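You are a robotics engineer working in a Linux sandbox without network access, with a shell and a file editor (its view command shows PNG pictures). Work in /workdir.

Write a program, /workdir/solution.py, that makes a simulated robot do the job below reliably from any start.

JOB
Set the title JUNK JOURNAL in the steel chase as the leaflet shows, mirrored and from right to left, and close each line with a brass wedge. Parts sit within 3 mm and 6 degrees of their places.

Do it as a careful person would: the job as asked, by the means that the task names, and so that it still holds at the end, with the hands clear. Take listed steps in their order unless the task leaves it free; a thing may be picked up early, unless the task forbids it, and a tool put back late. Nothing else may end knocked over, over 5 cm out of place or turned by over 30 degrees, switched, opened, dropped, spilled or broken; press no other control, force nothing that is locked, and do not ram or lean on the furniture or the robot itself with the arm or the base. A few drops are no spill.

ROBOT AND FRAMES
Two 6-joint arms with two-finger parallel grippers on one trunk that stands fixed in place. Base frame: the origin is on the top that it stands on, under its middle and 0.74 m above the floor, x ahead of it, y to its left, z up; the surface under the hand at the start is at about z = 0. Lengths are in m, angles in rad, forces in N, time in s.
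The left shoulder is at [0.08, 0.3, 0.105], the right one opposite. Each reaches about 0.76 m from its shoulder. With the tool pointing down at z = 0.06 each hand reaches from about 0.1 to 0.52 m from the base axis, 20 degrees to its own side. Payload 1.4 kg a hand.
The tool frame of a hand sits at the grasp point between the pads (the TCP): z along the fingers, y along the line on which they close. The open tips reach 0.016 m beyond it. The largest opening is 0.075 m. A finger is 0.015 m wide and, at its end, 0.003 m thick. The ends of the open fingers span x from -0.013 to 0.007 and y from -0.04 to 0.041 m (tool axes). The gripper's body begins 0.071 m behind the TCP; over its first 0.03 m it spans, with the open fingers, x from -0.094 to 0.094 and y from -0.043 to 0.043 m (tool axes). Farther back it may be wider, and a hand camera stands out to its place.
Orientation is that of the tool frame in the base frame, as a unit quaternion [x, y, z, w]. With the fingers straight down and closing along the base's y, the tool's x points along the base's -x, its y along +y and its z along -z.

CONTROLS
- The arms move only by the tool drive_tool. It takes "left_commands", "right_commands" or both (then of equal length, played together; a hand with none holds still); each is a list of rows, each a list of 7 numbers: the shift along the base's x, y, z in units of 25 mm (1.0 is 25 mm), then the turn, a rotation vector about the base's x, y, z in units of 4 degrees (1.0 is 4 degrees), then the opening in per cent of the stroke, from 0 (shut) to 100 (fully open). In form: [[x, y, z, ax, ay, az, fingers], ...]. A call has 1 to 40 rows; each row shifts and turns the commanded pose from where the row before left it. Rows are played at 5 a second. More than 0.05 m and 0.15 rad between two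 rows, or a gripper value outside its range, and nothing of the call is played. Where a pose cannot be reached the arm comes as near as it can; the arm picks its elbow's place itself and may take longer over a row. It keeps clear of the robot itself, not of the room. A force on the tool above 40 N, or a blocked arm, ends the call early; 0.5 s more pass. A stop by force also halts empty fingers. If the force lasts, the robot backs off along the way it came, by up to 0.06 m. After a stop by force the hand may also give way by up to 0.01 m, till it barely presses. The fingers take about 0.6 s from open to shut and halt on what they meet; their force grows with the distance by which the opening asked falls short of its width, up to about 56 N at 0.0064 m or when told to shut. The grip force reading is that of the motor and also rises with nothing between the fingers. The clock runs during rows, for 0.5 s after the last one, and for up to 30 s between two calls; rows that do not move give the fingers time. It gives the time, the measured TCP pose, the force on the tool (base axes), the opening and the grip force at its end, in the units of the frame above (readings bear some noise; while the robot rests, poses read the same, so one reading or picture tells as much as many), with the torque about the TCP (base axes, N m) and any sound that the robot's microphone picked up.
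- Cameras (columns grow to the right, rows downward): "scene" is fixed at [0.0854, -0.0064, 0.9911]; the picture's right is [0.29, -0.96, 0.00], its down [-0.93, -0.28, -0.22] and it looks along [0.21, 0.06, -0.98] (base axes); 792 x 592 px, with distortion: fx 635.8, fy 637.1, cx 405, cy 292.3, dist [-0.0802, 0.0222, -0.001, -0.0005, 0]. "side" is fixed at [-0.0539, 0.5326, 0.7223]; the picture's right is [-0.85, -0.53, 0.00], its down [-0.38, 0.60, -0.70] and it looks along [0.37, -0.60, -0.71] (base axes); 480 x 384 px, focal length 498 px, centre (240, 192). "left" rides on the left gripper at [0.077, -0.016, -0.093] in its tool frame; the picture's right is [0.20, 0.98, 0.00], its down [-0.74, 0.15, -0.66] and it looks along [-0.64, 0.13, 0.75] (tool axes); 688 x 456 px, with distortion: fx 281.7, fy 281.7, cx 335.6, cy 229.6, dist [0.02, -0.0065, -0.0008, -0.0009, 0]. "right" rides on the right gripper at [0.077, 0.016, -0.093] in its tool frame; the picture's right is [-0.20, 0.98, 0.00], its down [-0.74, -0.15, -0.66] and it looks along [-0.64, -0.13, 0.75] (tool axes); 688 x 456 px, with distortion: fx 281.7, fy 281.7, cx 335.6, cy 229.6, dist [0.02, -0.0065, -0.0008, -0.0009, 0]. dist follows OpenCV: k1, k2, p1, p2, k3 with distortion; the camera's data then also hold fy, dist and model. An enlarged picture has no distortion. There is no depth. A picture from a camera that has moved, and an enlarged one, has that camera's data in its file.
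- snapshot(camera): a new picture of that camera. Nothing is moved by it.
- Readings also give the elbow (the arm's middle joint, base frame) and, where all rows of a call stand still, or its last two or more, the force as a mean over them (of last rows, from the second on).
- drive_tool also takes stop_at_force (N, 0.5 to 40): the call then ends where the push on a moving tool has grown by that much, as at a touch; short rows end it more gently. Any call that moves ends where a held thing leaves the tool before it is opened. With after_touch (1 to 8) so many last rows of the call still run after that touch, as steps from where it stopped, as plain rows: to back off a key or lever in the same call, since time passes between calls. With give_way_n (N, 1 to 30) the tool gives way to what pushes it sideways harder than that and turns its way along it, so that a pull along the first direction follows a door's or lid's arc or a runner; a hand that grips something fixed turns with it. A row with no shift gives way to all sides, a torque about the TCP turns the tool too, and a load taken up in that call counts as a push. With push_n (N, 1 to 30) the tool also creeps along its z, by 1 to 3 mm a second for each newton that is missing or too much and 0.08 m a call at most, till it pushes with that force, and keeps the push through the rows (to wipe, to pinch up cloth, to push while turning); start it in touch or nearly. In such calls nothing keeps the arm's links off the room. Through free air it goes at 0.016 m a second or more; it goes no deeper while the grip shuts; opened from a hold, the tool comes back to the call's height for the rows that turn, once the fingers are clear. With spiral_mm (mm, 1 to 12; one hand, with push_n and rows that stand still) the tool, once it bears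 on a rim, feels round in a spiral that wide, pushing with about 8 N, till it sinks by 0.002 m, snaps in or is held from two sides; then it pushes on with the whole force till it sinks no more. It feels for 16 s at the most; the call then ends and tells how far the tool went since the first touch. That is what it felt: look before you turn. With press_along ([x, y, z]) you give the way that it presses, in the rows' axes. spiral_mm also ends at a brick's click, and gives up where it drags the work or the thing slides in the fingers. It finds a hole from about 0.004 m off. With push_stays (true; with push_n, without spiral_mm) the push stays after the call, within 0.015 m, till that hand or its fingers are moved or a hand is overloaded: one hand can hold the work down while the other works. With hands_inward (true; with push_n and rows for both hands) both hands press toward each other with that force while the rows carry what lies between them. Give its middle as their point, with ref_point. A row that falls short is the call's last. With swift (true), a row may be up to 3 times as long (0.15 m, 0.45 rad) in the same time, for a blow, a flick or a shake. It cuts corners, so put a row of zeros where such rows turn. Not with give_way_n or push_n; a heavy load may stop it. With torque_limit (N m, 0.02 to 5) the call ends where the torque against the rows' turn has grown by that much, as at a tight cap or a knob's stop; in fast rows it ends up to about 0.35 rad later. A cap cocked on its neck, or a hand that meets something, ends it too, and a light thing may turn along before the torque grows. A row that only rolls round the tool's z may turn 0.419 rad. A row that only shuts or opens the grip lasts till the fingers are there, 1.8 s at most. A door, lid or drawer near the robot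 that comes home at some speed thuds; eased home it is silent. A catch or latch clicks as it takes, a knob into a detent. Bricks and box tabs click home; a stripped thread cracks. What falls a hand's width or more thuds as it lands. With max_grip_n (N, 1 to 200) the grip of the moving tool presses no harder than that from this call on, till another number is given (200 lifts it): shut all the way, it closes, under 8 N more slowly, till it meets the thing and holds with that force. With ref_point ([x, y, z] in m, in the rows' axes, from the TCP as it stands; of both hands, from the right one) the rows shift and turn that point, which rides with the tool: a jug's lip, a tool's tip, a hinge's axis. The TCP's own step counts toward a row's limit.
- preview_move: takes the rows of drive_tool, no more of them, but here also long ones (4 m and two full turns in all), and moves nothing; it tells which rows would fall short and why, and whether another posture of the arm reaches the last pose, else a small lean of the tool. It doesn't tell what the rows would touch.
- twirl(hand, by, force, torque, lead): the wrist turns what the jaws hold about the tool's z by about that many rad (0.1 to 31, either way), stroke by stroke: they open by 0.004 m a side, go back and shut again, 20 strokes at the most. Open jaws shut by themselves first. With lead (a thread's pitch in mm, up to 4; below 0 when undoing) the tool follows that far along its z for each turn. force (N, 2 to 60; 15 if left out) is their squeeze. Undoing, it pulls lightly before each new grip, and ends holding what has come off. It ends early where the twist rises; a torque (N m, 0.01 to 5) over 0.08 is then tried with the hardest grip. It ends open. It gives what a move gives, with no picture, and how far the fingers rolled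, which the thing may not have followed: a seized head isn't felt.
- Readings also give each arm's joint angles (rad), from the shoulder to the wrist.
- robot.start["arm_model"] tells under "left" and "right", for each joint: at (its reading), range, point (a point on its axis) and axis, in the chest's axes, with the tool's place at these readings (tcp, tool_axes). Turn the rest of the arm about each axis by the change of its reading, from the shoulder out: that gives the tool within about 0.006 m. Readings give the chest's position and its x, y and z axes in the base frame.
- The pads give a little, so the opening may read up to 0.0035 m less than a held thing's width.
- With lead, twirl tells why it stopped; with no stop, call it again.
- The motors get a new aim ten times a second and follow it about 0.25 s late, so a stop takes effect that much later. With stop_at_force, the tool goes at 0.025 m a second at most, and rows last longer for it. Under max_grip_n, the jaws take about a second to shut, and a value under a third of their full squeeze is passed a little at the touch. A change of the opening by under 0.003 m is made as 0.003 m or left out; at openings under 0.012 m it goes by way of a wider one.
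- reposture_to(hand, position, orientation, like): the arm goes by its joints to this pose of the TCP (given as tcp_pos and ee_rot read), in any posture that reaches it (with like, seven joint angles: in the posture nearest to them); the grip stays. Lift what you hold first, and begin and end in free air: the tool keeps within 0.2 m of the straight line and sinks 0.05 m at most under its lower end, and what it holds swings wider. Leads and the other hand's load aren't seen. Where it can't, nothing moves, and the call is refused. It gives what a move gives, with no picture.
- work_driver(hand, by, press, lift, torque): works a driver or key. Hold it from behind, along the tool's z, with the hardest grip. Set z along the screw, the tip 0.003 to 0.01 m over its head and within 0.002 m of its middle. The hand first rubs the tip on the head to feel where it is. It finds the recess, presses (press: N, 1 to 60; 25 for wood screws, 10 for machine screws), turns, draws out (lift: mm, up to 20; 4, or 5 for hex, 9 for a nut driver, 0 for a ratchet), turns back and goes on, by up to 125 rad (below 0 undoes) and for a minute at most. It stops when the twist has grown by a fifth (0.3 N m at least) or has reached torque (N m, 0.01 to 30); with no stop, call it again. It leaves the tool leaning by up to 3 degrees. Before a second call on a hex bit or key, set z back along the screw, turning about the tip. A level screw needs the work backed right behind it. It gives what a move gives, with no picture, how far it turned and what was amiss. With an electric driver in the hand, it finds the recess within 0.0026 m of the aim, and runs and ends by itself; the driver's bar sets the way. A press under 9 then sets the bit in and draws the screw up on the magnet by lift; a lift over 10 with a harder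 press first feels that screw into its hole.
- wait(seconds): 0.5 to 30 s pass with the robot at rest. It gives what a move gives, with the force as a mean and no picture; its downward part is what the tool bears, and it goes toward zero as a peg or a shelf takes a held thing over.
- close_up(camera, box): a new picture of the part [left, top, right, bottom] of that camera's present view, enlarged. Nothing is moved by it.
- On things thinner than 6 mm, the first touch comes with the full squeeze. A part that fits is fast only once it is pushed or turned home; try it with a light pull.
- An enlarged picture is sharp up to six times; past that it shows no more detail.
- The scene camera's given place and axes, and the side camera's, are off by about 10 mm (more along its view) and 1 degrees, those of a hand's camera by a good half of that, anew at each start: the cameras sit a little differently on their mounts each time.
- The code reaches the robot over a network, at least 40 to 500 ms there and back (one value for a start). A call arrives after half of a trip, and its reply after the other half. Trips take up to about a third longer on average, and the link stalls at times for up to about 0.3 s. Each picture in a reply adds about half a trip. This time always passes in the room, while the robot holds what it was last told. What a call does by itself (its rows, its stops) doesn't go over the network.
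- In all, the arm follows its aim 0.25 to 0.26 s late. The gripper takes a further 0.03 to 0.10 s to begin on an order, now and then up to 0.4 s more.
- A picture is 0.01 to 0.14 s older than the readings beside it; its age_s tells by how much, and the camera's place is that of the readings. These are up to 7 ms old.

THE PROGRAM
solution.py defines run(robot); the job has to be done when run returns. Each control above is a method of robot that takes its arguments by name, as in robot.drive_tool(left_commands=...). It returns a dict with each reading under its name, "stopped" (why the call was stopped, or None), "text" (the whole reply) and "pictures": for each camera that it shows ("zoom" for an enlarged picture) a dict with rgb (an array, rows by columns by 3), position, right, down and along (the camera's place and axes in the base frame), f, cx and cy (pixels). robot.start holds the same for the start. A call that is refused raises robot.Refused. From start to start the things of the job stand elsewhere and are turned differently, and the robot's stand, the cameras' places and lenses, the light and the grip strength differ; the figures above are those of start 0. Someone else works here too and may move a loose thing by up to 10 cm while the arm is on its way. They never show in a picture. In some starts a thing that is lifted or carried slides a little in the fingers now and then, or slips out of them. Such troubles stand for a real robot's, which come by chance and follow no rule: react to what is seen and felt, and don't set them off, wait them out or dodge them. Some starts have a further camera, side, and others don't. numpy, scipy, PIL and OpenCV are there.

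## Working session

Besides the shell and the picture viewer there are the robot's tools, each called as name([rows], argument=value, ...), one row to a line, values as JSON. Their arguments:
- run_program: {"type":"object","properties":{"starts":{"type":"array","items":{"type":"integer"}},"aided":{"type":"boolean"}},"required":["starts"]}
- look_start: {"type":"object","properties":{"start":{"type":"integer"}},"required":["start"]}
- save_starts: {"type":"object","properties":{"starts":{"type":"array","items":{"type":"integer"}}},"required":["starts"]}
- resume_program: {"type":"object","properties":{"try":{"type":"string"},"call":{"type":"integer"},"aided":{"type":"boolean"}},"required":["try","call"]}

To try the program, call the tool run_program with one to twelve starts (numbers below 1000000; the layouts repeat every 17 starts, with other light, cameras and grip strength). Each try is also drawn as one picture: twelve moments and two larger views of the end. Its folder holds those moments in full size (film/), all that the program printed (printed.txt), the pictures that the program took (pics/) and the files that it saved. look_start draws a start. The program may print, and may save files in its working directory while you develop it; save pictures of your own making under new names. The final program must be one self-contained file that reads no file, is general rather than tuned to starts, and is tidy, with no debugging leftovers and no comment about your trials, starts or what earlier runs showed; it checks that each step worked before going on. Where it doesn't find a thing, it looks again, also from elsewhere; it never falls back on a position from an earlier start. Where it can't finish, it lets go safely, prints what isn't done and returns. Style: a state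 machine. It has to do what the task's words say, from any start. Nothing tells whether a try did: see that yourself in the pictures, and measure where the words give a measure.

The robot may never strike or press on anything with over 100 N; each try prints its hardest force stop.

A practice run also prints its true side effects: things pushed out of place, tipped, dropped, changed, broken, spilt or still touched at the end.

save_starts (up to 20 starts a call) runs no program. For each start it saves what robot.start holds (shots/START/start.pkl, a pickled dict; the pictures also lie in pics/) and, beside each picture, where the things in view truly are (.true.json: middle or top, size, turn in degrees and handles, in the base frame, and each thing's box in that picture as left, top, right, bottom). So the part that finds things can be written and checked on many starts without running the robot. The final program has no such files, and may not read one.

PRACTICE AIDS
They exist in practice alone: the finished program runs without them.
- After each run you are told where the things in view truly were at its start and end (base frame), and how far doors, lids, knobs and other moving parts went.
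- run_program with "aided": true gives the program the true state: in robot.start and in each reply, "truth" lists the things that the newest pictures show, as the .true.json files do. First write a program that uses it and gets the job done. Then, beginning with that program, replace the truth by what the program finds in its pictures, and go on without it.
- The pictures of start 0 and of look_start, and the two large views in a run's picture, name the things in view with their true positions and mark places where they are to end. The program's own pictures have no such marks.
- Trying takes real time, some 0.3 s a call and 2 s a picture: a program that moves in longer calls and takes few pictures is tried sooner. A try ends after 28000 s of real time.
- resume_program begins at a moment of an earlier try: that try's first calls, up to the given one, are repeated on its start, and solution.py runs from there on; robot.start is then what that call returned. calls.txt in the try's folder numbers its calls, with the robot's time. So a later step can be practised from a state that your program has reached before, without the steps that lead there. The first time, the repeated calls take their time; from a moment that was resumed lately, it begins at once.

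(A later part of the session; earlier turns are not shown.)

View /workdir/end219.png

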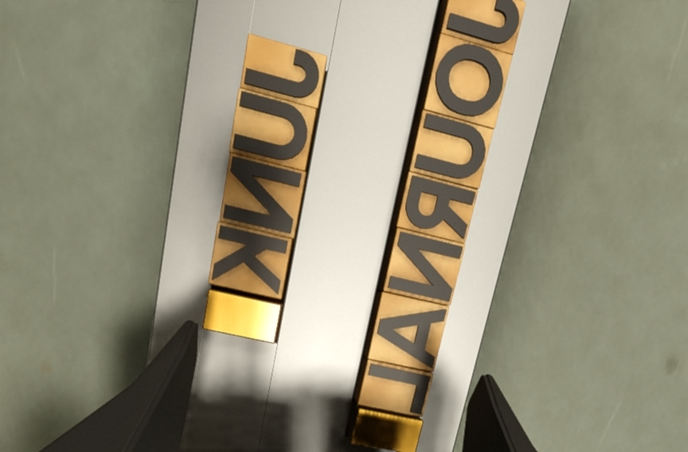

